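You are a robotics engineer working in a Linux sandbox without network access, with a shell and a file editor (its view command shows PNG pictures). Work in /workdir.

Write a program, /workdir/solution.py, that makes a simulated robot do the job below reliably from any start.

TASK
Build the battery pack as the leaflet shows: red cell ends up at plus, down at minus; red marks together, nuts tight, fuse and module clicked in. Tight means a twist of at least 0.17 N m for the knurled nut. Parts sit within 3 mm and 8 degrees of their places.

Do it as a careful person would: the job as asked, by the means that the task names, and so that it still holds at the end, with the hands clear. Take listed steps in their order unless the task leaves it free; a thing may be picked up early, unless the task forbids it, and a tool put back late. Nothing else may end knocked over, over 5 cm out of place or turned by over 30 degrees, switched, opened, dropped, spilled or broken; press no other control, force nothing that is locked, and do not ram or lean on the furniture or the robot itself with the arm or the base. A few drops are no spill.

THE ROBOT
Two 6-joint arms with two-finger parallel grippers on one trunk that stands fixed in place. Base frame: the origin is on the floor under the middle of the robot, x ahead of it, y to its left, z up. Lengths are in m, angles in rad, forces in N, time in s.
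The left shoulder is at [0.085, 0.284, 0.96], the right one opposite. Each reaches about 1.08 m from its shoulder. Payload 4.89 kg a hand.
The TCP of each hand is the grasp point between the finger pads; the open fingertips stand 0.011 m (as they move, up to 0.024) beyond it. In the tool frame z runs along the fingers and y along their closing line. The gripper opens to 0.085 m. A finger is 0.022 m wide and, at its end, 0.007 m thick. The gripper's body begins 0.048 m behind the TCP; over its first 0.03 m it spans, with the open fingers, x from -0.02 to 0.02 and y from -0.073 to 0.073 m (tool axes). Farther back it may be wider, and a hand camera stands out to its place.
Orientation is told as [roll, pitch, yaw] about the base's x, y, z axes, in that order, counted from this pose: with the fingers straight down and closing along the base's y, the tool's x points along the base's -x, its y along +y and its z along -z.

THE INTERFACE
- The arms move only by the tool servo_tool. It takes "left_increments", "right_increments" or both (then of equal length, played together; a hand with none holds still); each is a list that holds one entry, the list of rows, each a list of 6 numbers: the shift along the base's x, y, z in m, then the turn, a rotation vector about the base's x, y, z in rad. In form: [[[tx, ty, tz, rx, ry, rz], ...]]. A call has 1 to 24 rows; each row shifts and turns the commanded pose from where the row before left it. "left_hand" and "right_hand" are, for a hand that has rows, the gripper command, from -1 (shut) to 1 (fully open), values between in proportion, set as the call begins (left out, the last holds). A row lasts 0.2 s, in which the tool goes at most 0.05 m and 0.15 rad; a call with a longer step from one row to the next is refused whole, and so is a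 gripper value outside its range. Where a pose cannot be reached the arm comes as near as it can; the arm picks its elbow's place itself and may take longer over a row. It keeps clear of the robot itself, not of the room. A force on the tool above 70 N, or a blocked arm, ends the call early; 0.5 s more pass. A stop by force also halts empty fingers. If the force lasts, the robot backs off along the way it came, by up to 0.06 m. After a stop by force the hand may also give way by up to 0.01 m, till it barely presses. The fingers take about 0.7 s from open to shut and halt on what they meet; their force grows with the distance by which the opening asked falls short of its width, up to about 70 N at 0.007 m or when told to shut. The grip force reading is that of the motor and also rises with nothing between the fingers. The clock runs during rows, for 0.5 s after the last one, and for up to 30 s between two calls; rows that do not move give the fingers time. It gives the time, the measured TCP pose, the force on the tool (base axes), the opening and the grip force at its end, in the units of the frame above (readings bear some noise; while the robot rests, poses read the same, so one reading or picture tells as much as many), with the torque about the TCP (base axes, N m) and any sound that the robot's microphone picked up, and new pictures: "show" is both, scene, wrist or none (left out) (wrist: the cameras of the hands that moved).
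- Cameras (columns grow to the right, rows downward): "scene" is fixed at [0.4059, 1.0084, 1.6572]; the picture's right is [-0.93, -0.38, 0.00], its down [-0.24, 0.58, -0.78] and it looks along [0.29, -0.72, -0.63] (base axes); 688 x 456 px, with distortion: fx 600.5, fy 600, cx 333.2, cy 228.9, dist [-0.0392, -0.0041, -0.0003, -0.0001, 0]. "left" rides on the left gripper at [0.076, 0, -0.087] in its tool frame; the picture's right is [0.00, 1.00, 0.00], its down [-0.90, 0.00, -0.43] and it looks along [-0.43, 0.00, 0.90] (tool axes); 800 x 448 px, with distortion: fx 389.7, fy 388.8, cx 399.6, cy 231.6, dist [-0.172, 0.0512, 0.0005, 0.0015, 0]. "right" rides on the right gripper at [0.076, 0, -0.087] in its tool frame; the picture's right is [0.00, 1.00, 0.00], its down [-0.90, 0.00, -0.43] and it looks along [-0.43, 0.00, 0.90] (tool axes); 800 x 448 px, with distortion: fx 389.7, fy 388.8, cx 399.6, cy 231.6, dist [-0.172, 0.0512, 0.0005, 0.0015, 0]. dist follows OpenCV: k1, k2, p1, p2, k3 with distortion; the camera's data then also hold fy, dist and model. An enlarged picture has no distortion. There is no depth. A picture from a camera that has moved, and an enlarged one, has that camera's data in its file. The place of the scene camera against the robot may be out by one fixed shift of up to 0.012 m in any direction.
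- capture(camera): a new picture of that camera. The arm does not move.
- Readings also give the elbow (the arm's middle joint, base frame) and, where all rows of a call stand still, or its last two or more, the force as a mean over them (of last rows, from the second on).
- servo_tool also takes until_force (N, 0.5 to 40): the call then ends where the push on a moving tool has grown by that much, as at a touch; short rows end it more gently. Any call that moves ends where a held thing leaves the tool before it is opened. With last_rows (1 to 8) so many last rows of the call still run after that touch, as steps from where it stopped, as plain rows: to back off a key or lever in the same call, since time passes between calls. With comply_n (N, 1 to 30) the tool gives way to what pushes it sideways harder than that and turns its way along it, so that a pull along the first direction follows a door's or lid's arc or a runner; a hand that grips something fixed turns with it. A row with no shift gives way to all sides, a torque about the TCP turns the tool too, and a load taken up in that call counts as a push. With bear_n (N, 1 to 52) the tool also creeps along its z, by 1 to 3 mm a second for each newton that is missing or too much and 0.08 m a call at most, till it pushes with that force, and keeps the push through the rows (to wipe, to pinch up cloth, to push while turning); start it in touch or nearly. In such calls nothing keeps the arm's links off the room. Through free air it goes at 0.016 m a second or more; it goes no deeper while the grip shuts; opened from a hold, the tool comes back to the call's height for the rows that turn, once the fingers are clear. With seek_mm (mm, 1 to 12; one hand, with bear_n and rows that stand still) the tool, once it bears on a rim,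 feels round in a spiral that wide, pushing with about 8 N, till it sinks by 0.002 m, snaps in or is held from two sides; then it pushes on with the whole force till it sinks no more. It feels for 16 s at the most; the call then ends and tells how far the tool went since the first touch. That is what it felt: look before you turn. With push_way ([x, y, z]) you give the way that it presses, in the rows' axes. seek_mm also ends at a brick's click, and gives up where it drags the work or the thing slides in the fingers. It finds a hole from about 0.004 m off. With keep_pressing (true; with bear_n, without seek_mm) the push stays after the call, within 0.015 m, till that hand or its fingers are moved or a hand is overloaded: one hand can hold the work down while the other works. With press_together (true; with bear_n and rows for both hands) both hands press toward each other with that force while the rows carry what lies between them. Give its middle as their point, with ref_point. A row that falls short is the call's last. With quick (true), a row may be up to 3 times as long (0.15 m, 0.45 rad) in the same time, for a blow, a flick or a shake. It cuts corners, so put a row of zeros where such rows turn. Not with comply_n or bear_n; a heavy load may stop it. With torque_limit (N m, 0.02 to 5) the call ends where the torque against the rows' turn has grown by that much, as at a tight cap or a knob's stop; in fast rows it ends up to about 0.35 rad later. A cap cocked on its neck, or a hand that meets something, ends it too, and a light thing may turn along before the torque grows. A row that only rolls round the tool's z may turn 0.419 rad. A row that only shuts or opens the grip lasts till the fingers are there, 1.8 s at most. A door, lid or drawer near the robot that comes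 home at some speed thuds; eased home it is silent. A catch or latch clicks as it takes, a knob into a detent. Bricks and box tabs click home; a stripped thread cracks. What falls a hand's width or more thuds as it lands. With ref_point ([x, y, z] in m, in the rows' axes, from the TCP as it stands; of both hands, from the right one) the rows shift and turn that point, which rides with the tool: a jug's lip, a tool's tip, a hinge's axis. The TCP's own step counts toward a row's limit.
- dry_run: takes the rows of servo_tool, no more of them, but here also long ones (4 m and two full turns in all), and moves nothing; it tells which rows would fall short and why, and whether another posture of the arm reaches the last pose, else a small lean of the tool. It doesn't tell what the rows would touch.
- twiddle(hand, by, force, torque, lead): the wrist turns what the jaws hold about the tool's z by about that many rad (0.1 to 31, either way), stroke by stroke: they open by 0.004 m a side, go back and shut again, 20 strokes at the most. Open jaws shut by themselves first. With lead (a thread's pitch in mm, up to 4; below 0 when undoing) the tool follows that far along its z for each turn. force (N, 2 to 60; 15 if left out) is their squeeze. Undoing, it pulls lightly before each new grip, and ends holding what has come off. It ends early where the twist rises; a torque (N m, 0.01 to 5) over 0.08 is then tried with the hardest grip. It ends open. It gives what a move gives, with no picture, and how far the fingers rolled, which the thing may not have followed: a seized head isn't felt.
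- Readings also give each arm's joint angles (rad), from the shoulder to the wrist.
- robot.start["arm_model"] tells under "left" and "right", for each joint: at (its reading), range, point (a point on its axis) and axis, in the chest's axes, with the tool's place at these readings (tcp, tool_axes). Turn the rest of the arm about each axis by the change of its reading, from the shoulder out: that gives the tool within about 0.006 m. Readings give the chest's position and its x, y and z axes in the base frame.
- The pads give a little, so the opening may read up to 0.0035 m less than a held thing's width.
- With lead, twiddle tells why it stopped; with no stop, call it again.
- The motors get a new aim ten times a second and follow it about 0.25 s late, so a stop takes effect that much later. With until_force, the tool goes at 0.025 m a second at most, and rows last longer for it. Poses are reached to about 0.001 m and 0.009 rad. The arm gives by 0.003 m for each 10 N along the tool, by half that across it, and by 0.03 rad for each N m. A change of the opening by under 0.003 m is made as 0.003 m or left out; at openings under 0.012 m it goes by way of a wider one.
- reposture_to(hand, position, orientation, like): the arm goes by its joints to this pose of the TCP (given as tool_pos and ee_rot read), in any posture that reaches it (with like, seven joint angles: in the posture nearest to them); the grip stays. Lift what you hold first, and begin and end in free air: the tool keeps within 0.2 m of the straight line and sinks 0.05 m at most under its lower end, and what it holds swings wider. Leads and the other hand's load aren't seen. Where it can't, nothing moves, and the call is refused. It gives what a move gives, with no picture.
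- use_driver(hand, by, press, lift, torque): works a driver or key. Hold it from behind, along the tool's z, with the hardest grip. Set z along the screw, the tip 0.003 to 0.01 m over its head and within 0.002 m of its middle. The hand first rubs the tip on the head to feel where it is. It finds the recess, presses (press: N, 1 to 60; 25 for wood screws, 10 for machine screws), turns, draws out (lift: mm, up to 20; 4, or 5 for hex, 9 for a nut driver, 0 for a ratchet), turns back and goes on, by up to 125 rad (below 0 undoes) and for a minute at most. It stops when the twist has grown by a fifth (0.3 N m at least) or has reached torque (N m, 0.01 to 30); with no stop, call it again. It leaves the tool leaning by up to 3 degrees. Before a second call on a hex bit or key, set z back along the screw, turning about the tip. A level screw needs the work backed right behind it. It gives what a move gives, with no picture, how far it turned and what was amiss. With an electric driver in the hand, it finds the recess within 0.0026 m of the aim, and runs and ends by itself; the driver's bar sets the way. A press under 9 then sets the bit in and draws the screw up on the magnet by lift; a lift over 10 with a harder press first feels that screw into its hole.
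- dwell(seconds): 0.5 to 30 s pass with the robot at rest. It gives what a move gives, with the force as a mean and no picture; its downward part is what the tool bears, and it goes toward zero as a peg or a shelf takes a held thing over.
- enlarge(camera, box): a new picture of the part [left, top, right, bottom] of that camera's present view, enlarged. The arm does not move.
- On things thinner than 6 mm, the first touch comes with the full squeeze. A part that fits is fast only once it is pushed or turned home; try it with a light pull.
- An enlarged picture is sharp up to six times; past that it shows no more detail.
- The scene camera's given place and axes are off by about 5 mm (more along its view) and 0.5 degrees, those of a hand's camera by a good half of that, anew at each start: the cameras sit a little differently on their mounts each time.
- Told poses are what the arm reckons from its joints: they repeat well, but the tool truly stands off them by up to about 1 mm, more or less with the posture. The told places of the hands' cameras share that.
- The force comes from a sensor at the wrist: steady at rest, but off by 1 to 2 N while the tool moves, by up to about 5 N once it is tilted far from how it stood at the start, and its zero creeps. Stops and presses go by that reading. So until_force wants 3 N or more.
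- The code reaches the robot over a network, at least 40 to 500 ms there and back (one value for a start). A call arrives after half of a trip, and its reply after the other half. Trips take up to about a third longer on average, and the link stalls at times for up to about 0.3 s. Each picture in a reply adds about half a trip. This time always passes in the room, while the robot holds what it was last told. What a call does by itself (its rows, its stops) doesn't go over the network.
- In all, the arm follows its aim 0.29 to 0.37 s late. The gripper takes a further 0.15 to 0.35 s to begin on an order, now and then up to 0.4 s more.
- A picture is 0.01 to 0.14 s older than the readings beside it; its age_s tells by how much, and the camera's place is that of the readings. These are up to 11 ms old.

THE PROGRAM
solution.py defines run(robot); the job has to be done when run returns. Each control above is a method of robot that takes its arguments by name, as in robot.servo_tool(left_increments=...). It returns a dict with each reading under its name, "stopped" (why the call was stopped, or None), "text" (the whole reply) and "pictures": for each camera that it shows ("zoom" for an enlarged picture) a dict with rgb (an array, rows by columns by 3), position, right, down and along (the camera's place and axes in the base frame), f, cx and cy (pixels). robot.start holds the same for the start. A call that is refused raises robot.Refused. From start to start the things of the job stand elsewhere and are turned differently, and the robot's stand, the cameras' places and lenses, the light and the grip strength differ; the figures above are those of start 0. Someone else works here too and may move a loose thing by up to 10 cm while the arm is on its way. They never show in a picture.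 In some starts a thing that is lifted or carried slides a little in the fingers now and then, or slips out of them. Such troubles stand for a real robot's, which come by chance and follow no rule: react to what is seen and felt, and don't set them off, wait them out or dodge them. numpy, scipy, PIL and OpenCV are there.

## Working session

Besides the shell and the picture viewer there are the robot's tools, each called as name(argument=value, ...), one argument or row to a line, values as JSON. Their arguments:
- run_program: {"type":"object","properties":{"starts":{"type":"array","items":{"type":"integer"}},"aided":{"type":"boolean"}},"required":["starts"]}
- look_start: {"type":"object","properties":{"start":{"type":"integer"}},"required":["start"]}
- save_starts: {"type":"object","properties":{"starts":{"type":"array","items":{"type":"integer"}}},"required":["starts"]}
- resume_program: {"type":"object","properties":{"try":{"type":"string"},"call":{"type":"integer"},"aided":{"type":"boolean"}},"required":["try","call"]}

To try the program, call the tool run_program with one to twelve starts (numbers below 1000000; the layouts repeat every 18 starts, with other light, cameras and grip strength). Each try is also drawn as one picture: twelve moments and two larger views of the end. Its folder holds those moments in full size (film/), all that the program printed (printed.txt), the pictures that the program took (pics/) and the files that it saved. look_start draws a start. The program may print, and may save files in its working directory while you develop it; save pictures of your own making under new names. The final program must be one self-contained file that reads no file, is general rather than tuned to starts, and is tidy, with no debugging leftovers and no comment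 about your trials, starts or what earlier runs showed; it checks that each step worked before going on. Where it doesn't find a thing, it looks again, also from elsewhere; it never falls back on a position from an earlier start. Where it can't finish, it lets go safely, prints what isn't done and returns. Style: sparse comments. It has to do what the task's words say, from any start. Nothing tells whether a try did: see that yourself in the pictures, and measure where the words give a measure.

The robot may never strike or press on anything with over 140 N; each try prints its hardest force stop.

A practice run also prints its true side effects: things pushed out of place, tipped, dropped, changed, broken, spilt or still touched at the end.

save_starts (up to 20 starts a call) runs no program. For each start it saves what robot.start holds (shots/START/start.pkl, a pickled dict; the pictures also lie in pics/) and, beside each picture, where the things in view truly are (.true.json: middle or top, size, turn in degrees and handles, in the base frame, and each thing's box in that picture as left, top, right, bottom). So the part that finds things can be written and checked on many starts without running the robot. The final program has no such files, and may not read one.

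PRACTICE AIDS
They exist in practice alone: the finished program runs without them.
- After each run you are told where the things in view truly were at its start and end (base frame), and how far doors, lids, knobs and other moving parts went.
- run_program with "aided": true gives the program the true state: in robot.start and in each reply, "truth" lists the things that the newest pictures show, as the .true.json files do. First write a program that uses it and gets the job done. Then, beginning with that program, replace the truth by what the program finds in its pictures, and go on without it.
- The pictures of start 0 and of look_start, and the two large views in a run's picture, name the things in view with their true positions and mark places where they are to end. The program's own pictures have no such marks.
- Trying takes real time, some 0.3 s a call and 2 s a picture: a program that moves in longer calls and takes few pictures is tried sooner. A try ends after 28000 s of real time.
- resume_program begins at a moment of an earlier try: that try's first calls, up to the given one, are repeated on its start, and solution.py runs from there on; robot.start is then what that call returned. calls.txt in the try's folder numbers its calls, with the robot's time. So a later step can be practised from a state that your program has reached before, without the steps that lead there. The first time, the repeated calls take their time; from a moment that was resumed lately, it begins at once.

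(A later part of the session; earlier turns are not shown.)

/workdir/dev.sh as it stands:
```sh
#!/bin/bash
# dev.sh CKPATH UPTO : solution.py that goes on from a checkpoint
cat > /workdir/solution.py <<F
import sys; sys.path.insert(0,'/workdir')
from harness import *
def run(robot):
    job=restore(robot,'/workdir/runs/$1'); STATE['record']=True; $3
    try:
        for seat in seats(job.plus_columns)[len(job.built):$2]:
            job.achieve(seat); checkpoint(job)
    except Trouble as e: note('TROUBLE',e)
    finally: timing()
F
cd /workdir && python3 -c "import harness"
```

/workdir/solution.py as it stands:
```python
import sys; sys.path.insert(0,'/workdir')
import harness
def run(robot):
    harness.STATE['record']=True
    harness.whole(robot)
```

```bash
cd /workdir && cat src/35_find.py
```

```text
# ---------------------------------------------------------------- finding things

HUES = {'red': (-2, 13, 0.42), 'orange': (24, 13, 0.5), 'yellow': (53, 14, 0.47), 'green': (135, 36, 0.26),
        'blue': (222, 16, 0.55), 'purple': (268, 26, 0.27)}


def ramp(values, middle, width):
    return np.clip((values - middle) / width + 0.5, 0, 1)


def colour_map(view, colour):
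    if colour not in view.maps:
        if colour == 'any colour':
            result = np.max([colour_map(view, hue) for hue in HUES], 0)
        elif colour == 'cell':
            result = cv2.morphologyEx(np.maximum(colour_map(view, 'green'), colour_map(view, 'red')), cv2.MORPH_CLOSE, np.ones((7, 7)))
        else:
            hue, saturation, value = cv2.split(cv2.cvtColor(view.smooth / 255, cv2.COLOR_RGB2HSV))
            if colour in HUES:
                middle, half, least = HUES[colour]
                result = ramp(-np.abs((hue - middle + 180) % 360 - 180), -half, 6) * ramp(saturation, least, 0.14) * ramp(value, 0.14, 0.08)
            elif colour == 'dark':
                result = ramp(-value, -0.45, 0.15) * ramp(-saturation * value, -0.13, 0.06)
            else:
                result = ramp(value, 0.5, 0.25) * ramp(-saturation, -0.16 if colour == 'pale' else -0.25, 0.1)
            result = np.rint(255 * result).astype(np.uint8)
        view.maps[colour] = result
    return view.maps[colour]


def colour_at(view, colour, pixels):
    if colour.startswith('not '):
        return 1 - colour_at(view, colour[4:], pixels)
    return sample(colour_map(view, colour), pixels) / 255


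def uncovered(view, things, margin=3):
    """1 where the picture shows none of these things, nor the fingers."""
    free = np.ones(view.rgb.shape[:2], np.uint8)
    for pieces, pose in [*view.blockers, *things]:
        for piece in pieces:
            points = apply(pose, piece.points)
            points = points[(points - view.eye) @ view.pose[:3, 2] > 0.01]
            if piece.planes is not None and len(points) > 2:
                cv2.fillConvexPoly(free, cv2.convexHull(np.clip(view.project(points), -4000, 4000).astype(np.int32)), 0)
    return cv2.erode(free, np.ones((2 * margin + 1,) * 2, np.uint8))


def level_at(pack, point):
    x, y, _ = np.moveaxis(apply(inverse(pack), point) / MM, -1, 0)
    on_board = (x > BOARD[0][0]) & (x < BOARD[0][1]) & (y > BOARD[1][0]) & (y < BOARD[1][1])
    return pack[2, 3] + np.where(on_board, MAT, TABLE) * MM


class Survey:
    """Pictures of a stretch of the bench, laid over each other on a level grid."""

    def __init__(self, views, ground, step, known=()):
        self.views, self.ground, self.step = views, ground, step
        self.across = unit(ground[1, 0] - ground[0, 0]), unit(ground[0, 1] - ground[0, 0])
        self.free = [uncovered(view, known) for view in views]
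        self.layers = {}

    @classmethod
    def over(cls, views, pack, xs, ys, step, known=()):
        x, y = np.meshgrid(np.arange(*xs, step), np.arange(*ys, step), indexing='ij')
        ground = apply(pack, np.stack([x, y, 0 * x], -1))
        ground[..., 2] = level_at(pack, ground)
        return cls(views, ground, step, known)

    def sights(self, height):
        """For each picture the spots that it shows at this height, their pixels and their weights."""
        if height not in self.layers:
            points = self.ground + Z * height
            self.layers[height] = []
            for view, free in zip(self.views, self.free):
                pixels = view.project(points).astype(np.float32)
                shown = view.inside(pixels) & (sample(free, pixels) > 0)
                to = points[shown] - view.eye
                self.layers[height].append((view, shown, pixels[shown], ((to[:, 2] ** 2 / (to ** 2).sum(1)) ** 2).astype(np.float32)))
        return self.layers[height]

    def blend(self, height, read, least_weight):
        total, weights = np.zeros((2, *self.ground.shape[:2]), np.float32)
        for view, shown, pixels, weight in self.sights(height):
            if len(pixels):
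                total[shown] += read(view, pixels) * weight
                weights[shown] += weight
        return total / (weights + least_weight)

    def layer(self, colour, height):
        height = round(height / (4 * MM)) * 4 * MM
        if (colour, height) not in self.layers:
            self.layers[colour, height] = self.blend(height, lambda view, pixels: colour_at(view, colour, pixels), 0.02)
        return self.layers[colour, height]

    def proposals(self, part, count):
        """The likeliest poses of a coloured part, the best for each spot and way of lying."""
        found = []
        for lie in part.rests:
            upright = abs(lie[2, 2]) > 0.9
            first = apply(lie, part.probes[0][1])
            spots = np.argwhere(ndimage.maximum_filter(self.layer(part.probes[0][0], first[:, 2].mean()) > 0.4,
                                                       2 * int(np.hypot(*first.T[:2]).min() / self.step) + 5))
            if not len(spots):
                continue
            yaws = [0] if part.round and upright else range(0, 360, 6 if part.radius > 0.05 else 12)
            scores = np.ones((len(yaws), len(spots)))
            for row, yaw in enumerate(yaws):
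                for colour, points in part.probes:
                    total = 0
                    for point in apply(turn(Z, yaw) @ lie, points):
                        at = np.clip(spots + np.rint([point @ way / self.step for way in self.across]).astype(int), 0, np.array(self.ground.shape[:2]) - 1)
                        total = total + self.layer(colour, point[2])[at[:, 0], at[:, 1]]
                    scores[row] *= 0.1 + 0.9 * total / len(points)
            best = scores.max(0) ** (2 / len(part.probes))
            for _ in range(count):
                k = best.argmax()
                if best[k] < 0.3:
                    break
                found.append((best[k], shift(*self.ground[tuple(spots[k])]) @ turn(Z, yaws[scores[:, k].argmax()]) @ lie))
                best[np.linalg.norm(spots - spots[k], axis=1) * self.step < max(0.5 * part.radius, 0.016)] = 0
        return sorted(found, key=lambda entry: -entry[0])

    def oddities(self, count):
        """Spots with sharp, curved edges that no known thing accounts for, in each picture that shows them."""
        energy = {}
        for view, free in zip(self.views, self.free):
            picture = np.log(view.smooth + 60)
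            sharp = picture - cv2.GaussianBlur(picture, (0, 0), 3)
            du, dv = (np.clip(cv2.Sobel(sharp, -1, *order) / 8, -0.04, 0.04) * free[..., None] for order in ((1, 0), (0, 1)))
            width = 5 * MM / view.pixel_size(view.on_level(view.middle, self.ground[0, 0, 2]))
            uu, uv, vv = (cv2.GaussianBlur((a * b).mean(2), (0, 0), width) for a, b in ((du, du), (du, dv), (dv, dv)))
            energy[view] = np.maximum((uu + vv) / 2 - np.hypot((uu - vv) / 2, uv), 0) ** 0.25
        odd = np.max([self.blend(height * MM, lambda view, pixels: sample(energy[view], pixels), 0.1) for height in (8, 20)], 0)
        odd = ndimage.gaussian_filter(100 * odd ** 2, 3 * MM / self.step)
        peaks = np.argwhere((odd == ndimage.maximum_filter(odd, int(20 * MM / self.step))) & (odd > 0.1))
        peaks = sorted(peaks, key=lambda at: -odd[tuple(at)])[:count]
        return [(odd[tuple(at)], self.ground[tuple(at)]) for at in peaks]


def best_views(views, point, count, others=()):
    near = point + np.array([[0, 0, 0], [8, 8, 0], [8, -8, 0], [-8, 8, 0], [-8, -8, 0]]) * MM
    worth = [view.shows(near, others).mean() ** 2 * unit(view.eye - point)[2] / view.pixel_size(point) for view in views]
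    return [views[k] for k in np.argsort(worth)[::-1][:count] if worth[k] > 0.3 * max(worth) > 0]


def coloured(part, pose, views, others=()):
    """The share of the part's coloured contour that has the right colour on its inner side."""
    shares = {}
    for view in views:
        points, normals, index = outline(part.pieces, pose, view, others)
        for i in np.unique(index):
            if part.pieces[i].colour in HUES:
                pixels = view.project(apply(pose, points[index == i])) - normals[index == i] * 2 * MM / view.pixel_size(pose[:3, 3])
                shares.setdefault(part.pieces[i].colour, []).extend(colour_at(view, part.pieces[i].colour, pixels))
    return np.mean([np.mean(values) for values in shares.values()]) if shares else 0.0


def nearby(things, point, reach=0.16):
    return [(pieces, pose) for pieces, pose in things if np.linalg.norm(pose[:3, 3] - point) < reach or pieces is FITTINGS.pieces]


def likeness(part, pose, quality, views, others):
    return np.sqrt(quality * coloured(part, pose, views, others)) if part.probes else quality


def search(part, guess, views, rises, others):
    """The best fit near a guess that may be off by a centimetre, by some turn and by these heights: (likeness, pose)."""
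    def shown(pose):
        return sum(len(outline(part.pieces, pose, view, others)[0]) for view in views) + 1

    def support(fits):
        return max(quality * shown(pose) for pose, quality in fits)

    spread = 3, 3, 3 if len(views) > 1 else 1, 3, 3, 5
    offsets = np.array(grid_of(np.arange(-9, 9.1), np.arange(-9, 9.1), rises)) * MM
    yaws = [0] if part.round and abs(guess[2, 2]) > 0.99 else np.arange(-4, 5) * (0.025 if part.radius > 0.05 else 0.06)
    scanned = [scan(part.pieces, nudge(guess, np.r_[np.zeros(5), yaw]), views, offsets, others) for yaw in yaws]
    fits = [fit(part.pieces, start, views, spread, reach * MM, others=others)
            for start, reach in ((guess, 4.5), (max(scanned, key=lambda entry: entry[0])[1], 2.5))]
    for other in part.lookalikes:
        turned = [fit(part.pieces, pose @ other, views, spread, 2 * MM, others=others) for pose, _ in fits]
        if support(turned) > 1.12 * support(fits):
            fits = turned
    most = max(shown(pose) for pose, _ in fits)
    return max(((likeness(part, pose, quality * shown(pose) / most, views, others), pose) for pose, quality in fits), key=lambda entry: entry[0])


def tipped(part, worth, pose, views, others):
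    """Improves a middling find by tipping it, for a part that leans on something: (likeness, pose)."""
    offsets = np.array(grid_of(np.arange(-9, 9.1), np.arange(-9, 9.1), (-4, 0, 4, 8))) * MM
    while 0.3 < worth < 0.65:
        guesses = [scan(part.pieces, nudge(pose, np.r_[0, 0, 0, 0.16 * np.cos(way), 0.16 * np.sin(way), 0]), views, offsets, others)
                   for way in np.arange(8) * np.pi / 4]
        fits = [fit(part.pieces, guess, views, (3, 3, 3, 5, 5, 5), 3 * MM, others=others)
                for _, guess in sorted(guesses, key=lambda entry: -entry[0])[:3]]
        better, leaning = max(((likeness(part, *entry, views, others), entry[0]) for entry in fits), key=lambda entry: entry[0])
        if better < worth + 0.05:
            break
        worth, pose = better, leaning
    return worth, pose


def is_known(part, pose, known):
    return any(pieces is part.pieces and distance(pose, other) < 0.014 for pieces, other in known)


def recognise(part, survey, count, known=()):
    """Up to count poses of a coloured part that the pictures bear out, besides the known ones."""
    tried = []
    for _, guess in survey.proposals(part, count + 3 + sum(pieces is part.pieces for pieces, _ in known)):
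        if is_known(part, guess, known) or any(worth > 0.6 and overlap(part, guess, part, pose) for worth, pose in tried):
            continue
        others = nearby(known, guess[:3, 3])
        views = best_views(survey.views, guess[:3, 3], 3, others)
        if views:
            worth, pose = tipped(part, *search(part, guess, views, (-10, -5, 0, 5, 10), others), views, others)
            if max(view.shows(apply(pose, part.cloud[::5]), others).mean() for view in views) > 0.5:
                tried.append((worth, pose))
    kept = []
    for worth, pose in sorted(tried, key=lambda entry: -entry[0]):
        if worth > 0.45 and not is_known(part, pose, known) and not any(overlap(part, pose, part, other) for _, other in kept):
            kept.append((worth, pose))
    return kept[:count]


def overlap(part, pose, other, other_pose, depth=1.2 * MM):
    if distance(pose, other_pose) > part.radius + other.radius:
        return False
    points = apply(inverse(other_pose) @ pose, np.vstack([part.cloud, part.cloud * 0.5]))
    return distance(pose, other_pose) < 0.012 or any(piece.planes is not None and piece.gap(points).min() < -depth for piece in other.pieces)


def edge_field(view, point):
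    """For each pixel the cosine and sine of twice its edge's direction; zero where there is no edge."""
    width = max(round(0.7 * MM / view.pixel_size(point)), 1)
    if width not in view.maps:
        picture = cv2.GaussianBlur(view.smooth, (0, 0), 0.8 * np.sqrt(width ** 2 - 0.99))
        du, dv = (cv2.Sobel(picture, -1, *order) * width / 8 for order in ((1, 0), (0, 1)))
        uu, uv, vv = ((a * b).mean(2) for a, b in ((du, du), (du, dv), (dv, dv)))
        usual = cv2.blur(uu + vv, (6 * width + 1,) * 2)
        view.maps[width] = np.dstack([uu - vv, 2 * uv]) / (0.5 * (uu + vv) + usual + 8)[..., None]
    return view.maps[width]


def scan(pieces, guess, views, offsets, others=()):
    """The offset of the guess at which its contours lie best on the pictures' edges: (score, pose)."""
    scores, count = np.zeros(len(offsets)), 20
    for view in views:
        points, normals, _ = outline(pieces, guess, view, others)
        if len(points):
            moves = view.project(guess[:3, 3] + offsets) - view.project(guess[:3, 3])
            field = sample(edge_field(view, guess[:3, 3]), view.project(apply(guess, points)) + moves[:, None])
            scores += field[..., 0] @ (normals[:, 0] ** 2 - normals[:, 1] ** 2) + field[..., 1] @ (2 * normals[:, 0] * normals[:, 1])
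            count += len(points)
    return scores.max() / count, shift(*offsets[scores.argmax()]) @ guess


def colourless(part, pose, views):
    points = apply(pose, part.cloud)
    return 1 - np.mean([colour_at(view, 'any colour', view.project(points)).mean() for view in views])


def identify(ground, views, others=(), parts=PLAIN):
    """Which of the plain round parts lies at this spot, and how: (quality, part, pose)."""
    tried = [(0.0, NUT, shift(*ground))]
    for part in parts if views else ():
        for lie in part.rests:
            tilt = angle(lie[:3, 2], Z)
            yaws = [0] if tilt < 1 else range(90, 270, 15) if tilt > 89 else range(0, 360, 30)
            across = np.arange(-1, 1.01, 0.125) * max(10 * MM, 1.1 * lie[2, 3] if tilt < 89 else part.radius)
            offsets = np.array(grid_of(across, across, np.array((-2, 1, 4) if tilt > 89 else (0, 2) if tilt < 1 else (-7, -3, 1, 5)) * MM))
            scanned = [scan(part.pieces, shift(*ground) @ turn(Z, yaw) @ lie, views, offsets, others) for yaw in yaws]
            for _, guess in sorted(scanned, key=lambda entry: -entry[0])[:2]:
                pose, quality = fit(part.pieces, guess, views, (3, 3, 3, 10, 10, 10), 2.5 * MM, others=others)
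                edges = max(scan(part.pieces, pose, views, np.zeros((1, 3)), others)[0], 0)
                tried.append((np.sqrt(quality * edges) * min(1.4 * colourless(part, pose, views), 1), part, pose))
    return max(tried, key=lambda entry: entry[0])


def track(pieces, guess, views, spread, axes=np.eye(3), others=()):
    """Like fit, after a search along the first two axes, as wide as one and a half times their spread."""
    offsets = np.array(grid_of(*[np.linspace(-1.5, 1.5, 2 * int(min(4 * s, 12)) + 1) * s * MM for s in spread[:2]], [0])) @ axes.T
    return fit(pieces, scan(pieces, guess, views, offsets, others)[1], views, spread, 1.8 * MM, axes, others)


def slid_to(pieces, guess, view):
    """Where a thing stands that may have slid some centimetres on the level; the guess, unless the picture is clear about it."""
    stands = np.array(grid_of(range(-48, 49, 16), range(-48, 49, 16), [0])) * MM
    offsets = np.array(grid_of(range(-8, 9), range(-8, 9), [0])) * MM
    scanned = sorted((scan(pieces, shift(*stand) @ guess, [view], offsets) for stand in stands), key=lambda entry: -entry[0])
    steady, *moved = (fit(pieces, start, [view], (3, 3, 0, 0, 0, 3)) for start in [guess, *(pose for _, pose in scanned[:4])])
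    pose, quality = max((steady[0], steady[1] + 0.15), *moved, key=lambda entry: entry[1])
    return pose if quality > 0.5 else guess


def in_fingers(part, tool, grasp, view, others=(), cant=1.5):
    """The pose of a held part, which may have slid, swung or canted between the pads, and the quality of that fit."""
    axes, spread = tool[:3, :3], (1.5, 0.6, 1.5, 1.5, 2, 1)
    tries = [track(part.pieces, tool @ turn(X, a) @ grasp, [view], (0.8, *spread[1:]), axes, others) for a in np.arange(-cant, cant + 1, 1.5)]
    steady, quality = max(tries, key=lambda entry: entry[1] - 4.5 / cant * np.linalg.norm(between(tool @ grasp, entry[0])[3:]))
    offsets = np.array(grid_of(np.arange(-10, 10.1, 0.4), (-0.4, 0, 0.4), [0])) * MM @ axes.T
    guesses = [scan(part.pieces, tool @ shift(z=slid * MM) @ turn(Y, tilt) @ inverse(tool) @ steady, [view], offsets, others)
               for slid in np.arange(-3, 10, 1.5) for tilt in (-25, -18, -12, -8, -4.5, -2, 0, 2, 4.5, 8, 12, 18, 25)]
    fits = [fit(part.pieces, guess, [view], spread, 1.5 * MM, axes, others) for _, guess in sorted(guesses, key=lambda entry: -entry[0])[:8]]
    slid = max(fits, key=lambda entry: entry[1] - 8 * distance(entry[0], steady))
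    return slid if slid[1] > quality + 0.12 else (steady, quality)


def edge_on(tool, grasp, view):
    """Like in_fingers for a guard held by its faces. Its own hand's camera cannot tell a slide in its plane."""
    normal = Y * np.sign(grasp[1, 0])
    square = frame(grasp[:3, 3] * (1, 0, 1), normal, np.cross(normal, grasp[:3, 1]))
    return track(GUARD.pieces[:1], tool @ square, [view], (0, 1.2, 0, 0.5, 0, 0.5), tool[:3, :3])


def between_pads(pieces, guess, axes, view, others):
    """The pose of a held part that may have slid or swung in the plane of the pads, and the quality of that fit."""
    offsets = np.array(grid_of(np.arange(-14, 14.1, 0.7), [0], np.arange(-14, 14.1, 0.7))) * MM @ axes.T
    guesses = [scan(pieces, nudge(guess, np.r_[0, 0, 0, swing * axes[:, 1]]), [view], offsets, others) for swing in np.radians(np.arange(-15, 15.1, 1.5))]
    starts = [guess] + [pose for _, pose in sorted(guesses, key=lambda entry: -entry[0])[:3]]
    return max((fit(pieces, start, [view], (3, 0.2, 3, 0.2, 3, 0.2), 2 * MM, axes, others) for start in starts), key=lambda entry: entry[1])


def calibrate(views, pack, opening):
    """The camera's offset from its told place, from pictures of the holder and the fingers: (offset, holder pose, quality)."""
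    prior = np.r_[np.full(3, 3 * MM), np.full(3, 0.006), np.full(3, 0.02), 0.0002, 0.0002, 0.05, np.tile([0.0005] * 3 + [0.002] * 3, len(views))]
    strips, tools = finger_strips(opening), [view.blockers[0][1] for view in views]
    views, bare = ([copy.copy(view) for view in views] for _ in range(2))
    for view in bare:
        view.blockers = []

    def unpack(s):
        steps = (s * prior).reshape(-1, 6)
        pose = nudge(pack, steps[1])
        return nudge(np.eye(4), steps[0]), pose, [nudge(pose, step) for step in steps[2:]]

    state = np.zeros(len(prior))
    holders = [fit(HOLDER.pieces, pack, [view], (6, 6, 4, 0.5, 0.5, 3), 8 * MM)[0] for view in views]
    for reach in (1.5 * MM, 1.0 * MM, 0.8 * MM):
        found = [match(HOLDER.pieces, pose, view, reach) for pose, view in zip(holders, views)]
        for tool, view in zip(tools, bare) if state.any() else ():
            found.append(match(strips, fit(strips, tool, [view], (2, 2, 2, 0.5, 0.5, 0.5), 2.5 * MM)[0], view, 0.8 * MM))

        def errors(s):
            offset, _, poses = unpack(s)
            return np.concatenate([misses(pose, view, f, view.told @ offset) for pose, view, f in zip(poses + tools, views * 2, found)])

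        state = improved(errors, np.concatenate([f[3] for f in found]), state, np.geomspace(12 * MM, 0.4 * MM, 10), 0.3 * MM)
        offset, pose, holders = unpack(state)
        for view in views + bare:
            view.pose = view.told @ offset
    return offset, pose, float(np.mean(np.abs(errors(state)) < 0.5 * MM))


def best_calibration(views, pack, opening):
    """Calibrates from several heights of the holder, and again from the best outcome while that improves."""
    best = np.eye(4), pack, -1.0
    while True:
        tries = [calibrate(views, raised(best[1], height * MM), opening) for height in (-8, -4, 0, 4, 8)]
        found = max(tries, key=lambda entry: entry[2])
        if found[2] < best[2] + 0.01:
            return max(found, best, key=lambda entry: entry[2])
        best = found


def plus_marks(pack, views):
    """The two columns of pockets whose mark has a cross bar."""
    def bar(y):
        points = apply(pack, np.array([(-5, y, 0), (5, y, 0)]) * MM)
        values = [sample(view.smooth, view.project(points)).mean(1)[view.shows(points, [(HOLDER.pieces, pack)])] for view in views]
        return np.median(np.concatenate(values))

    return sorted(COLUMNS, key=bar)[2:]
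```

```bash
cd /workdir && ./dev.sh 048_start161/ck595.pkl 18 "STATE['calls']=744; job.loose=[t for t in job.loose if t.part is not NUT]+[Thing(NUT,shift(.6509,-.2414,.7562)@FLIPPED)]; job.surveyed=True" && cat solution.py
```

```text
import sys; sys.path.insert(0,'/workdir')
from harness import *
def run(robot):
    job=restore(robot,'/workdir/runs/048_start161/ck595.pkl'); STATE['record']=True; STATE['calls']=744; job.loose=[t for t in job.loose if t.part is not NUT]+[Thing(NUT,shift(.6509,-.2414,.7562)@FLIPPED)]; job.surveyed=True
    try:
        for seat in seats(job.plus_columns)[len(job.built):18]:
            job.achieve(seat); checkpoint(job)
    except Trouble as e: note('TROUBLE',e)
    finally: timing()
```

resume_program(
  try="048_start161",
  call=744,
)

```text
start 161: the program ran to its end; ended at 2296 s after 208 calls; force stops 0; side effects: none; picture: runs/049_start161/film.png
truly, at the start (base frame, m): battery cell middle [0.657, 0.288, 0.785], turned -55.0 degrees; battery cell middle [0.65, 0.185, 0.785], turned -90.0 degrees; battery cell middle [0.623, 0.074, 0.785], turned -111.0 degrees; battery cell middle [0.648, 0.032, 0.785], turned 0.0 degrees; battery cell middle [0.704, 0.282, 0.785], turned -15.0 degrees; battery cell middle [0.723, 0.16, 0.785], turned 95.0 degrees; battery cell middle [0.729, 0.112, 0.785], turned -45.0 degrees; battery cell middle [0.734, 0.035, 0.785], turned 123.0 degrees; nylon sleeve middle [0.61, 0.203, 0.763], turned 140.0 degrees; side guard middle [0.861, -0.245, 0.788], turned -90.0 degrees; nylon sleeve middle [0.826, 0.059, 0.763], turned -125.0 degrees; side guard middle [0.861, -0.375, 0.788], turned -90.0 degrees; cell spacer middle [0.784, -0.354, 0.767], turned 86.0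 degrees; contact plate middle [0.668, -0.31, 0.768], turned -90.0 degrees; knurled nut middle [0.797, 0.311, 0.751], turned 171.0 degrees; knurled nut middle [0.608, 0.268, 0.756], turned 165.0 degrees
truly, at the end (base frame, m): battery cell middle [0.759, -0.041, 0.789], turned 34.0 degrees; nylon sleeve middle [0.781, -0.013, 0.791], turned 155.0 degrees; side guard middle [0.741, -0.08, 0.789], turned -90.0 degrees; cell spacer middle [0.781, -0.081, 0.814], turned 90.0 degrees; contact plate middle [0.78, -0.081, 0.834], turned -90.0 degrees; knurled nut middle [0.781, -0.149, 0.835], turned -33.0 degrees; knurled nut middle [0.781, -0.013, 0.835], turned -10.0 degrees; blade fuse middle [0.781, -0.059, 0.848], turned 90.0 degrees; balance module middle [0.781, -0.099, 0.854], turned 90.0 degrees; cell holder middle [0.781, -0.081, 0.793], turned -90.0 degrees; battery project board middle [0.795, -0.08, 0.753], turned -90.0 degrees; wing project board middle [0.787, -0.1, 0.624], turned -90.0 degrees; battery leaflet middle [1.111, -0.066, 0.873], turned -92.0 degrees; quad project board middle [0.787, -0.1, 0.508], turned -90.0 degrees
While putting in the nut at y -68: the fingers missed the nut.
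```

```bash
cd /workdir && cat runs/049_start161/notes.txt | cut -c1-200 | grep -v "twist\|again\|stroke \|bear" | head -90
```

```text
[744 1434s] plan nut at y -68 0.6509,-0.2414,0.7562/180/0 19.08 ((right 45 37 0.00) (right 45 37 0.00)) 0.6503,-0.4000,0.7615/90/-30
[746 1822s] confirm nut 0.62 [ 0.2 -0.  -0.  -0.7  0.9  1.4]
[749 1830s] closed 15.20 0.1 [ 1.5 -0.4 -1.8]
[749 1830s] TROUBLE putting in the nut at y -68 the fingers missed the nut
[774 1872s] spot nut 0.81 0.7198,-0.2182,0.7549/1/0
[774 1872s] survey ((fuse 0.6297,-0.1588,0.7541/90/153) (module 0.6875,-0.1036,0.7557/90/110) (nut 0.7198,-0.2182,0.7549/179/0))
[774 1872s] plan nut at y -68 0.7198,-0.2182,0.7562/180/0 19.09 ((right 45 37 0.00) (right 45 37 0.00)) 0.6703,-0.4000,0.7615/90/150
[776 1887s] confirm nut 0.75 [-0.   0.4 -0.  -2.4  1.2 -0.2]
[779 1895s] closed 22.30 25.0 [ 0.  -2.8 -0.6]
[782 1902s]   regard 1.00 [-1.1  0.   0.2  0.   3.2 -0. ]
[784 1908s] set down [ 0.9 -0.7 -1.1 -0.4 -0.7 -0.9]
[787 1912s] confirm nut 0.68 [ 0.6  0.1 -0.   1.9  3.1  8.1]
[787 1912s] plan nut at y -68 0.6718,-0.4006,0.7615/90/150 9.77 ((right 45 37 0.00) (right 45 37 0.00)) 0.6703,-0.4000,0.7560/0/0
[789 1921s] confirm nut 0.75 [  0.   -1.1   0.    0.8   0.7 -52.9]
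[792 1930s] closed 22.30 25.7 [ 0.1 -2.5 -0.6]
[795 1937s]   regard 0.93 [ -1.2   1.4  -0.1 -27.    0.3  -0.4]
[797 1943s] set down [ 0.7  0.1 -1.  -4.6 -2.  -0.3]
[800 1946s] confirm nut 0.51 [-0.3 -0.1  0.   0.4  0.2 -0.5]
[800 1946s] plan nut at y -68 0.6707,-0.4000,0.7560/0/0 0.49 ((right 0 37 0.00) (right 0 29 5.60)) False
[802 1951s] confirm nut 0.58 [-0.7  0.1  0.   0.6 -2.   0.2]
[805 1958s] closed 22.80 29.7 [ 0.7 -0.1 -0.4]
[809 1967s]   regard 0.71 [ 1.2  1.  -0.  -0.1  0.1 -0. ]
[809 1967s] pack 0.98 [ 0.8 -0.9 -0.1 -0.  -0.  -0.6]
[814 1976s]   regard 0.60 [-0.4  0.   0.1 -0.6 -0.2  0.1]
[814 1976s] pack 0.94 [ 0.9 -1.  -0.  -0.1 -0.1 -0.5]
[817 1983s] aligned [ 0.1  0.1  0.2  1.3 -4.3  0.9]
[818 1984s] sunk 5.30 [-0.2 -0.   5.4 -1.3  4.3 -0.9] [ 0.  -0.2  0.2] [ 0.6  0.8 -0.1]
[888 2139s] released -10.00
[890 2141s] pack 0.96 [ 0.3 -0.8 -0.1  0.1  0.1 -2.2]
[890 2141s] seated 0.61 [ 0.  -0.   0.5 -0.5  0.1 -0. ]
[890 2141s] CHECKPOINT 
[890 2141s] plan fuse 0.6297,-0.1588,0.7550/90/153 1.27 ((right 30 43 0.00) (right 30 35 1.60)) False
[892 2148s] confirm fuse 0.98 [ -0.3  -0.1  -0.    1.8   2.2 -10.2]
[895 2156s] closed 28.80 29.3 [ 1.2 -3.4 -0.7]
[899 2165s]   regard 0.86 [-0.7 -0.4  0.4 -0.9 -1.5  0.4]
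[899 2165s] pack 0.96 [ 0.9 -0.4 -0.1  0.1 -0.  -2.1]
[902 2171s]   regard 0.98 [ -0.2   0.1   0.   -1.9 -37.    1. ]
[902 2171s] pack 0.95 [ 0.9 -0.4 -0.1  0.3  0.  -3.5]
[904 2177s] side view 0.8131,0.0514,0.9662/155/-105 -4.98
[905 2182s] pack 0.91 [ 0.5 -1.5 -0.1  0.2  0.  -4.6]
[905 2182s]   aside 0.89 [-0.7  0.   0.1  0.3 71.3  0.4]
[906 2184s] aligned [ 0.3 -0.1 -0.1  0.8 -2.5  1.9]
[907 2186s] sunk 7.50 [-0.6  0.2  9.5 -0.8 -0.5 -1.9] [-0.4 -2.3  3.7] [ 3.2 -0.4  1.1]
[909 2192s] plugged [ -2.2   0.8   1.5  -9.2 -50.5  -4.5] None
[912 2197s] pack 0.93 [ 0.7 -0.4 -0.1  0.2  0.  -1.8]
[912 2197s] seated 0.64 [ 0.   0.1  1.8 -1.1 -0.1 -0.4]
[915 2205s] press touch [ 0.   0.7  2.8 -0.   5.   1. ] [ 1.1 -0.2  1.4]
[916 2209s] SOUND {'heard': 'snap'}
[917 2212s] pressed [ 0.6  0.4 -0.6  5.   0.   2. ]
[918 2214s] CHECKPOINT 
[918 2214s] plan module 0.6875,-0.1036,0.7560/90/110 19.59 ((right 115 51 0.00) (right 115 58 0.00)) 0.7503,-0.3999,0.7560/90/60
[920 2219s] confirm module 0.89 [-0.3  0.   0.   1.3 -4.8 -7.8]
[923 2228s] closed 43.90 29.2 [ 0.2 -2.  -0.4]
[926 2233s]   regard 0.80 [-0.  -0.2 -0.   1.3  0.7  1.5]
[928 2239s] set down [ 0.3 -0.1  0.1 -0.1 -0.3  0.3]
[931 2242s] confirm module 0.77 [ 0.  -0.3  0.  -3.1 -9.9 -9.7]
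[931 2242s] plan module 0.7506,-0.4002,0.7562/90/59 1.53 ((right 30 48 0.00) (right 30 40 4.90)) False
[933 2248s] confirm module 0.91 [ 0.1 -0.1  0.   3.1 -0.8  4.9]
[936 2256s] closed 34.00 30.2 [ 2.  -0.1 -0.3]
[939 2263s]   regard 0.52 [   0.8   -0.9    6.2    0.6 -136.3   -0.1]
[939 2263s] pack 0.97 [ 0.8 -0.8 -0.   0.2  0.  -2.5]
[942 2269s]   regard 0.87 [ -0.6   0.4  -0.2  -1.3 145.    0.2]
[942 2269s] pack 0.95 [ 0.7 -0.6 -0.1  0.3  0.  -3.9]
[944 2275s] side view 0.8142,0.0316,0.9691/155/-105 -5.55
[945 2280s] pack 0.95 [ 0.5 -1.5 -0.   0.2 -0.  -4.9]
[945 2280s]   aside 0.95 [-1.6 -0.   1.2  0.  -5.2  0. ]
[946 2282s] aligned [ 0.1 -0.1 -0.4  1.5 -2.8  3.6]
[947 2284s] sunk 7.50 [-0.3  0.1  9.6  0.2  2.8 -2.6] [-1.4 -2.4  3.2] [ 3.2 -0.4  0.9]
[948 2288s] SOUND {'heard': 'snap'}
[949 2291s] plugged [ -0.3   0.2  -9.4  24.9 -79.4  -0.5] snap
[952 2295s] pack 0.93 [ 0.5 -0.4 -0.1  0.2  0.  -2.1]
[952 2295s] seated 0.86 [-0.   0.1  0.2 -8.9 -1.   0.1]
[952 2295s] CHECKPOINT 
[952 2295s] REAL {'servo_tool': [174, 844, 861], 'capture': [32, 29, 0], 'enlarge': [2, 3, 0]} cpu 47
```

View /workdir/runs/049_start161/film.png

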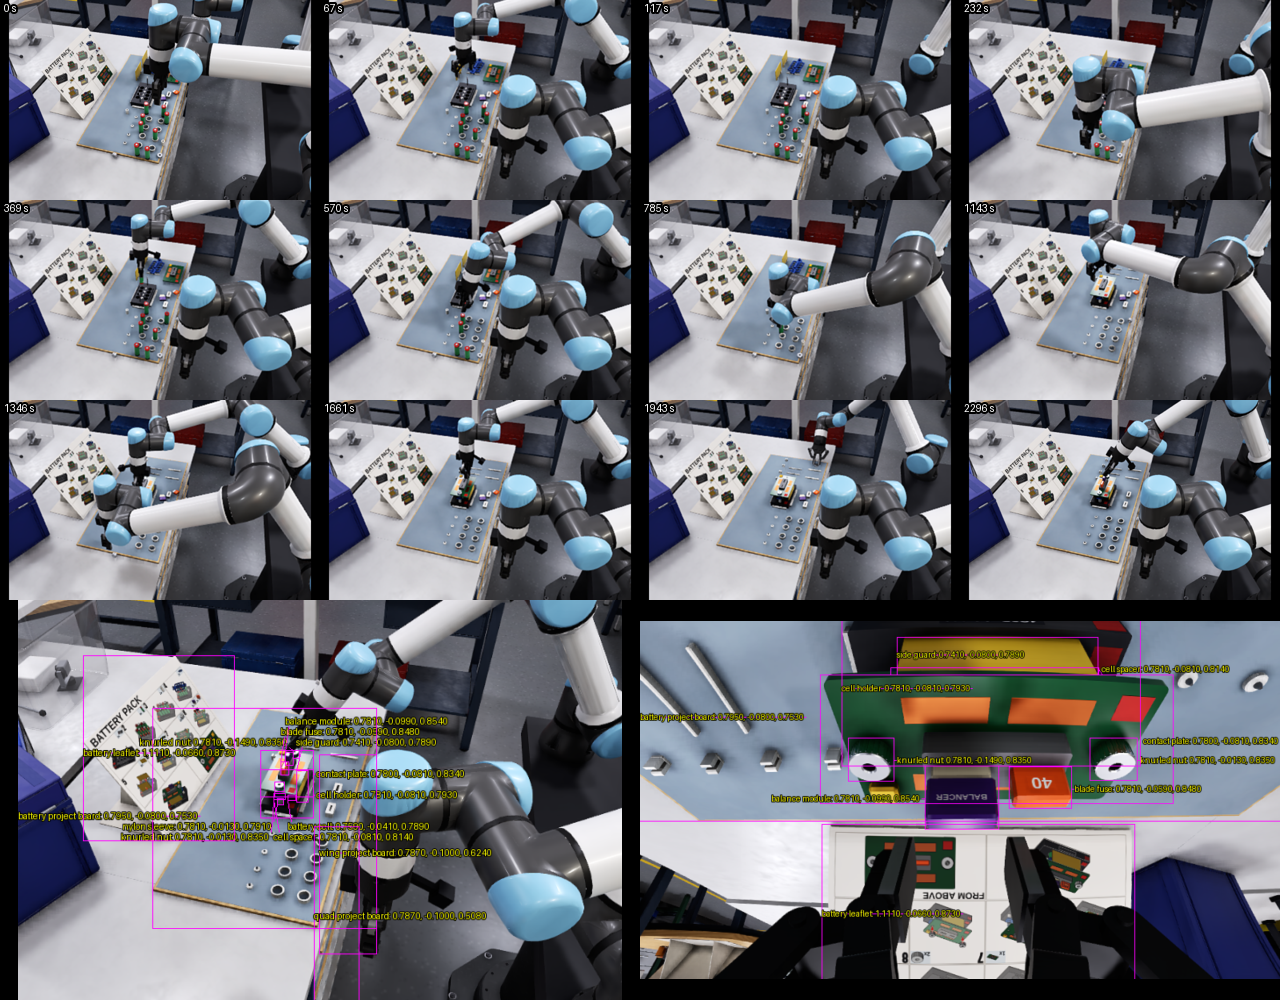

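```bash
cd /workdir && python3 build.py go && cp -r src src_bak_050 && python3 -c "import solution"
```

```text
undefined: set()
never used: set()
2209 lines; longest 155
```

run_program(
  starts=[179,156,158,160,147],
)

```text
start 179: the program ran to its end; ended at 1755 s after 849 calls; force stops 0; side effects: none; picture: runs/050_start179/film.png
truly, at the start (base frame, m): battery cell middle [0.657, 0.288, 0.785], turned -55.0 degrees; battery cell middle [0.65, 0.185, 0.785], turned -90.0 degrees; battery cell middle [0.623, 0.074, 0.785], turned -111.0 degrees; battery cell middle [0.648, 0.032, 0.785], turned 0.0 degrees; battery cell middle [0.704, 0.282, 0.785], turned -15.0 degrees; battery cell middle [0.723, 0.16, 0.785], turned 95.0 degrees; battery cell middle [0.729, 0.112, 0.785], turned -45.0 degrees; battery cell middle [0.734, 0.035, 0.785], turned 123.0 degrees; nylon sleeve middle [0.61, 0.203, 0.763], turned 140.0 degrees; side guard middle [0.861, -0.245, 0.788], turned -90.0 degrees; nylon sleeve middle [0.826, 0.059, 0.763], turned -125.0 degrees; side guard middle [0.861, -0.375, 0.788], turned -90.0 degrees; cell spacer middle [0.784, -0.354, 0.767], turned 86.0 degrees; contact plate middle [0.668, -0.31, 0.768], turned -90.0 degrees; knurled nut middle [0.797, 0.311, 0.751], turned 171.0 degrees; knurled nut middle [0.608, 0.268, 0.756], turned 165.0 degrees
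truly, at the end (base frame, m): battery cell middle [0.758, -0.119, 0.789], turned -23.0 degrees; battery cell middle [0.802, -0.042, 0.789], turned -90.0 degrees; nylon sleeve middle [0.781, -0.013, 0.791], turned 156.0 degrees; nylon sleeve middle [0.78, -0.149, 0.791], turned -81.0 degrees; side guard middle [0.741, -0.08, 0.789], turned 90.0 degrees; cell spacer middle [0.78, -0.08, 0.814], turned -90.0 degrees; contact plate middle [0.78, -0.081, 0.834], turned -90.0 degrees; knurled nut middle [0.78, -0.148, 0.835], turned -20.0 degrees; knurled nut middle [0.781, -0.012, 0.835], turned 64.0 degrees; blade fuse middle [0.78, -0.06, 0.848], turned 91.0 degrees; balance module middle [0.78, -0.1, 0.854], turned 90.0 degrees
While putting in the nut at y -68: the nut does not bite and is to be turned over.
The battery pack is built.

start 156: the program ran to its end; ended at 1827 s after 887 calls; force stops 0; side effects: none; picture: runs/050_start156/film.png
truly, at the start (base frame, m): battery cell middle [0.609, 0.301, 0.785], turned 136.0 degrees; battery cell middle [0.65, 0.235, 0.785], turned -90.0 degrees; battery cell middle [0.608, 0.215, 0.785], turned 135.0 degrees; battery cell middle [0.612, 0.095, 0.785], turned -133.0 degrees; battery cell middle [0.675, 0.3, 0.785], turned -68.0 degrees; battery cell middle [0.71, 0.235, 0.785], turned -65.0 degrees; battery cell middle [0.748, 0.18, 0.785], turned 103.0 degrees; battery cell middle [0.749, 0.131, 0.785], turned 71.0 degrees; nylon sleeve middle [0.627, 0.003, 0.763], turned 155.0 degrees; side guard middle [0.861, -0.195, 0.788], turned -90.0 degrees; nylon sleeve middle [0.835, 0.261, 0.763], turned 30.0 degrees; side guard middle [0.861, -0.325, 0.788], turned -90.0 degrees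; cell spacer middle [0.785, -0.26, 0.768], turned -90.0 degrees; contact plate middle [0.668, -0.26, 0.768], turned -90.0 degrees; knurled nut middle [0.834, 0.3, 0.756], turned 118.0 degrees; knurled nut middle [0.733, 0.378, 0.746], turned -106.0 degrees
truly, at the end (base frame, m): battery cell middle [0.758, -0.068, 0.789], turned 12.0 degrees; battery cell middle [0.802, -0.068, 0.789], turned -3.0 degrees; battery cell middle [0.802, 0.009, 0.789], turned 42.0 degrees; nylon sleeve middle [0.78, 0.038, 0.791], turned 155.0 degrees; side guard middle [0.74, -0.029, 0.789], turned -90.0 degrees; nylon sleeve middle [0.779, -0.098, 0.791], turned 30.0 degrees; cell spacer middle [0.779, -0.03, 0.814], turned -90.0 degrees; contact plate middle [0.779, -0.03, 0.834], turned -91.0 degrees; knurled nut middle [0.78, 0.038, 0.835], turned 24.0 degrees; knurled nut middle [0.78, -0.098, 0.835], turned -150.0 degrees; blade fuse middle [0.78, -0.009, 0.849], turned 89.0 degrees; balance module middle [0.78, -0.049, 0.854], turned 90.0 degrees
While putting in the nut at y 68: the nut does not bite and is to be turned over.
While putting in the nut at y -68: the fingers missed the nut.
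While putting in the nut at y -68: the fingers missed the nut.
While putting in the nut at y -68: the fingers missed the nut.
The battery pack is built.

start 158: the program ran to its end; ended at 1491 s after 617 calls; force stops 0; side effects: none; picture: runs/050_start158/film.png
truly, at the start (base frame, m): battery cell middle [0.71, 0.392, 0.785], turned -85.0 degrees; battery cell middle [0.75, 0.335, 0.785], turned -90.0 degrees; battery cell middle [0.75, 0.28, 0.785], turned -65.0 degrees; battery cell middle [0.715, 0.174, 0.785], turned 4.0 degrees; battery cell middle [0.784, 0.415, 0.785], turned -2.0 degrees; battery cell middle [0.791, 0.371, 0.785], turned -35.0 degrees; battery cell middle [0.787, 0.292, 0.785], turned 88.0 degrees; battery cell middle [0.84, 0.18, 0.785], turned 20.0 degrees; nylon sleeve middle [0.921, 0.356, 0.763], turned 74.0 degrees; side guard middle [0.961, -0.095, 0.788], turned -90.0 degrees; nylon sleeve middle [0.828, 0.42, 0.763], turned 61.0 degrees; side guard middle [0.961, -0.225, 0.788], turned -90.0 degrees; cell spacer middle [0.885, -0.16, 0.768], turned -90.0 degrees; contact plate middle [0.771, -0.139, 0.768], turned -98.0 degrees; knurled nut middle [0.807, 0.253, 0.756], turned -153.0 degrees; knurled nut middle [0.752, 0.17, 0.756], turned -9.0 degrees
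truly, at the end (base frame, m): side guard middle [0.84, 0.071, 0.789], turned -90.0 degrees; nylon sleeve middle [0.879, 0.139, 0.791], turned 30.0 degrees; cell spacer middle [0.879, 0.071, 0.814], turned -90.0 degrees; contact plate middle [0.879, 0.071, 0.834], turned -90.0 degrees; knurled nut middle [0.879, 0.003, 0.835], turned -156.0 degrees; knurled nut middle [0.88, 0.139, 0.835], turned -76.0 degrees; blade fuse middle [0.879, 0.091, 0.848], turned 91.0 degrees; balance module middle [0.879, 0.051, 0.854], turned 90.0 degrees
The battery pack is built.

start 160: the program ran to its end; ended at 1373 s after 635 calls; force stops 0; side effects: none; picture: runs/050_start160/film.png
truly, at the start (base frame, m): battery cell middle [0.759, 0.495, 0.75], turned 1.0 degrees; battery cell middle [0.764, 0.365, 0.785], turned -144.0 degrees; battery cell middle [0.709, 0.344, 0.785], turned 93.0 degrees; battery cell middle [0.75, 0.225, 0.785], turned -115.0 degrees; battery cell middle [0.81, 0.421, 0.785], turned -145.0 degrees; battery cell middle [0.84, 0.371, 0.785], turned -56.0 degrees; battery cell middle [0.81, 0.28, 0.785], turned -115.0 degrees; battery cell middle [0.833, 0.207, 0.785], turned -85.0 degrees; nylon sleeve middle [0.711, 0.139, 0.763], turned -60.0 degrees; side guard middle [0.961, -0.095, 0.788], turned -90.0 degrees; nylon sleeve middle [0.749, 0.075, 0.763], turned 41.0 degrees; side guard middle [0.961, -0.225, 0.788], turned -90.0 degrees; cell spacer middle [0.885, -0.16, 0.768], turned -90.0 degrees; contact plate middle [0.768, -0.16, 0.768], turned -90.0 degrees; knurled nut middle [0.714, 0.098, 0.756], turned 111.0 degrees; knurled nut middle [0.895, 0.459, 0.751], turned 47.0 degrees
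truly, at the end (base frame, m): battery cell middle [0.902, 0.109, 0.789], turned -147.0 degrees; battery cell middle [0.858, 0.11, 0.789], turned -161.0 degrees; nylon sleeve middle [0.881, 0.138, 0.791], turned -46.0 degrees; side guard middle [0.84, 0.071, 0.789], turned -91.0 degrees; side guard middle [0.92, 0.07, 0.789], turned -91.0 degrees; cell spacer middle [0.88, 0.07, 0.814], turned -91.0 degrees; contact plate middle [0.88, 0.07, 0.834], turned -91.0 degrees; knurled nut middle [0.881, 0.139, 0.835], turned 49.0 degrees; knurled nut middle [0.88, 0.003, 0.835], turned -131.0 degrees; blade fuse middle [0.88, 0.091, 0.848], turned 89.0 degrees; balance module middle [0.879, 0.052, 0.854], turned 89.0 degrees
The battery pack is built.

start 147: the program ran to its end; ended at 1865 s after 826 calls; force stops 0; side effects: none; picture: runs/050_start147/film.png
truly, at the start (base frame, m): battery cell middle [0.656, 0.376, 0.785], turned 0.0 degrees; battery cell middle [0.7, 0.335, 0.785], turned -90.0 degrees; battery cell middle [0.7, 0.28, 0.785], turned -65.0 degrees; battery cell middle [0.721, 0.242, 0.785], turned 178.0 degrees; battery cell middle [0.771, 0.426, 0.785], turned -10.0 degrees; battery cell middle [0.76, 0.335, 0.785], turned -65.0 degrees; battery cell middle [0.76, 0.28, 0.785], turned -115.0 degrees; battery cell middle [0.759, 0.198, 0.785], turned -74.0 degrees; nylon sleeve middle [0.866, 0.358, 0.763], turned 37.0 degrees; side guard middle [0.911, -0.095, 0.788], turned -90.0 degrees; nylon sleeve middle [0.656, 0.17, 0.763], turned -146.0 degrees; side guard middle [0.911, -0.225, 0.788], turned -90.0 degrees; cell spacer middle [0.835, -0.16, 0.768], turned -90.0 degrees; contact plate middle [0.715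, -0.128, 0.768], turned 99.0 degrees; knurled nut middle [0.882, 0.471, 0.751], turned 177.0 degrees; knurled nut middle [0.706, 0.156, 0.756], turned -162.0 degrees
truly, at the end (base frame, m): battery cell middle [0.853, 0.031, 0.789], turned 162.0 degrees; battery cell middle [0.809, 0.031, 0.789], turned -120.0 degrees; nylon sleeve middle [0.831, 0.001, 0.791], turned 27.0 degrees; side guard middle [0.791, 0.07, 0.789], turned -90.0 degrees; side guard middle [0.871, 0.07, 0.789], turned -90.0 degrees; cell spacer middle [0.83, 0.07, 0.814], turned -90.0 degrees; contact plate middle [0.83, 0.069, 0.834], turned -90.0 degrees; knurled nut middle [0.831, 0.002, 0.835], turned -21.0 degrees; knurled nut middle [0.831, 0.138, 0.835], turned 175.0 degrees; blade fuse middle [0.831, 0.091, 0.849], turned 91.0 degrees; balance module middle [0.831, 0.05, 0.854], turned 90.0 degrees
While putting in the sleeve at y -68: the sleeve does not sit in its place.
While putting in the nut at y -68: the left arm was stopped: stopped in row 23 (left hand): the held thing left the tool; the commanded pose is now the measured one.
While putting in the fuse: the right arm was stopped: stopped in row 5 (right hand): the held thing left the tool; the commanded pose is now the measured one.
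The battery pack is built.
```

```bash
cd /workdir && python3 - <<'E'
from PIL import Image
import numpy as np
ims=[np.array(Image.open(f'runs/050_start{s}/film.png').convert('RGB'))[600:] for s in (179,156,158,160,147)]
ims=[i[:,:640] for i in ims]+[ims[0][:,:640]*0]
Image.fromarray(np.vstack([np.hstack(ims[:3]),np.hstack(ims[3:])])).save('pics/a.png')
E
awk '{print $1,$2,$4}' runs/050_start156/calls.txt | sed -n 640,790p | tr '\n' ';' | sed 's/servo_tool/s/g'
```

```text
640 1334.7 capture;641 1336.5 s;642 1336.6 capture;643 1338.6 s;644 1338.7 capture;645 1340.5 s;646 1340.6 capture;647 1349.7 s;648 1349.8 capture;649 1351.7 s;650 1354.7 s;651 1357.0 s;652 1358.0 s;653 1359.6 s;654 1362.2 s;655 1366.2 s;656 1368.8 s;657 1369.0 capture;658 1370.7 s;659 1370.8 capture;660 1373.1 s;661 1373.3 capture;662 1375.0 s;663 1375.1 capture;664 1377.3 s;665 1377.4 capture;666 1379.2 s;667 1379.4 capture;668 1383.3 s;669 1386.3 s;670 1386.5 capture;671 1388.2 s;672 1388.3 capture;673 1390.5 s;674 1390.6 capture;675 1392.4 s;676 1392.5 capture;677 1402.4 s;678 1402.5 capture;679 1404.5 s;680 1407.4 s;681 1409.6 s;682 1411.0 s;683 1416.6 s;684 1416.7 capture;685 1418.2 s;686 1421.4 s;687 1422.8 s;688 1424.4 s;689 1424.5 capture;690 1431.9 s;691 1432.0 capture;692 1434.4 s;693 1437.5 s;694 1438.9 s;695 1440.3 s;696 1442.1 s;697 1444.4 s;698 1447.6 s;699 1450.5 s;700 1450.6 capture;701 1452.3 s;702 1452.5 capture;703 1454.4 s;704 1454.5 capture;705 1456.2 s;706 1456.4 capture;707 1458.5 s;708 1458.7 capture;709 1460.4 s;710 1460.5 capture;711 1464.2 s;712 1467.5 s;713 1467.6 capture;714 1469.4 s;715 1469.5 capture;716 1471.7 s;717 1471.8 capture;718 1473.6 s;719 1473.8 capture;720 1484.3 s;721 1484.4 enlarge;722 1488.7 s;723 1488.8 enlarge;724 1491.5 s;725 1491.6 enlarge;726 1496.0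 s;727 1496.1 enlarge;728 1499.4 s;729 1499.5 enlarge;730 1503.9 s;731 1504.0 enlarge;732 1510.7 s;733 1510.9 capture;734 1512.2 s;735 1515.3 s;736 1517.9 s;737 1519.1 s;738 1524.4 s;739 1524.5 capture;740 1526.2 s;741 1529.5 s;742 1530.8 s;743 1532.4 s;744 1532.5 capture;745 1536.4 s;746 1536.6 capture;747 1538.5 s;748 1541.4 s;749 1543.6 s;750 1544.8 s;751 1550.6 s;752 1550.9 capture;753 1553.2 s;754 1554.5 s;755 1557.1 s;756 1557.2 capture;757 1559.1 s;758 1560.3 s;759 1561.5 s;760 1567.0 s;761 1571.4 s;762 1573.6 s;763 1574.7 s;764 1578.5 s;765 1579.8 s;766 1581.2 s;767 1582.5 s;768 1584.1 s;769 1588.8 s;770 1590.1 s;771 1591.3 s;772 1595.0 s;773 1596.4 s;774 1597.9 s;775 1603.4 s;776 1605.6 s;777 1606.8 s;778 1610.5 s;779 1612.0 s;780 1613.3 s;781 1614.7 s;782 1616.2 s;783 1621.6 s;784 1623.3 s;785 1624.5 s;786 1628.2 s;787 1629.6 s;788 1631.1 s;789 1635.9 s;790 1637.0 s;
```

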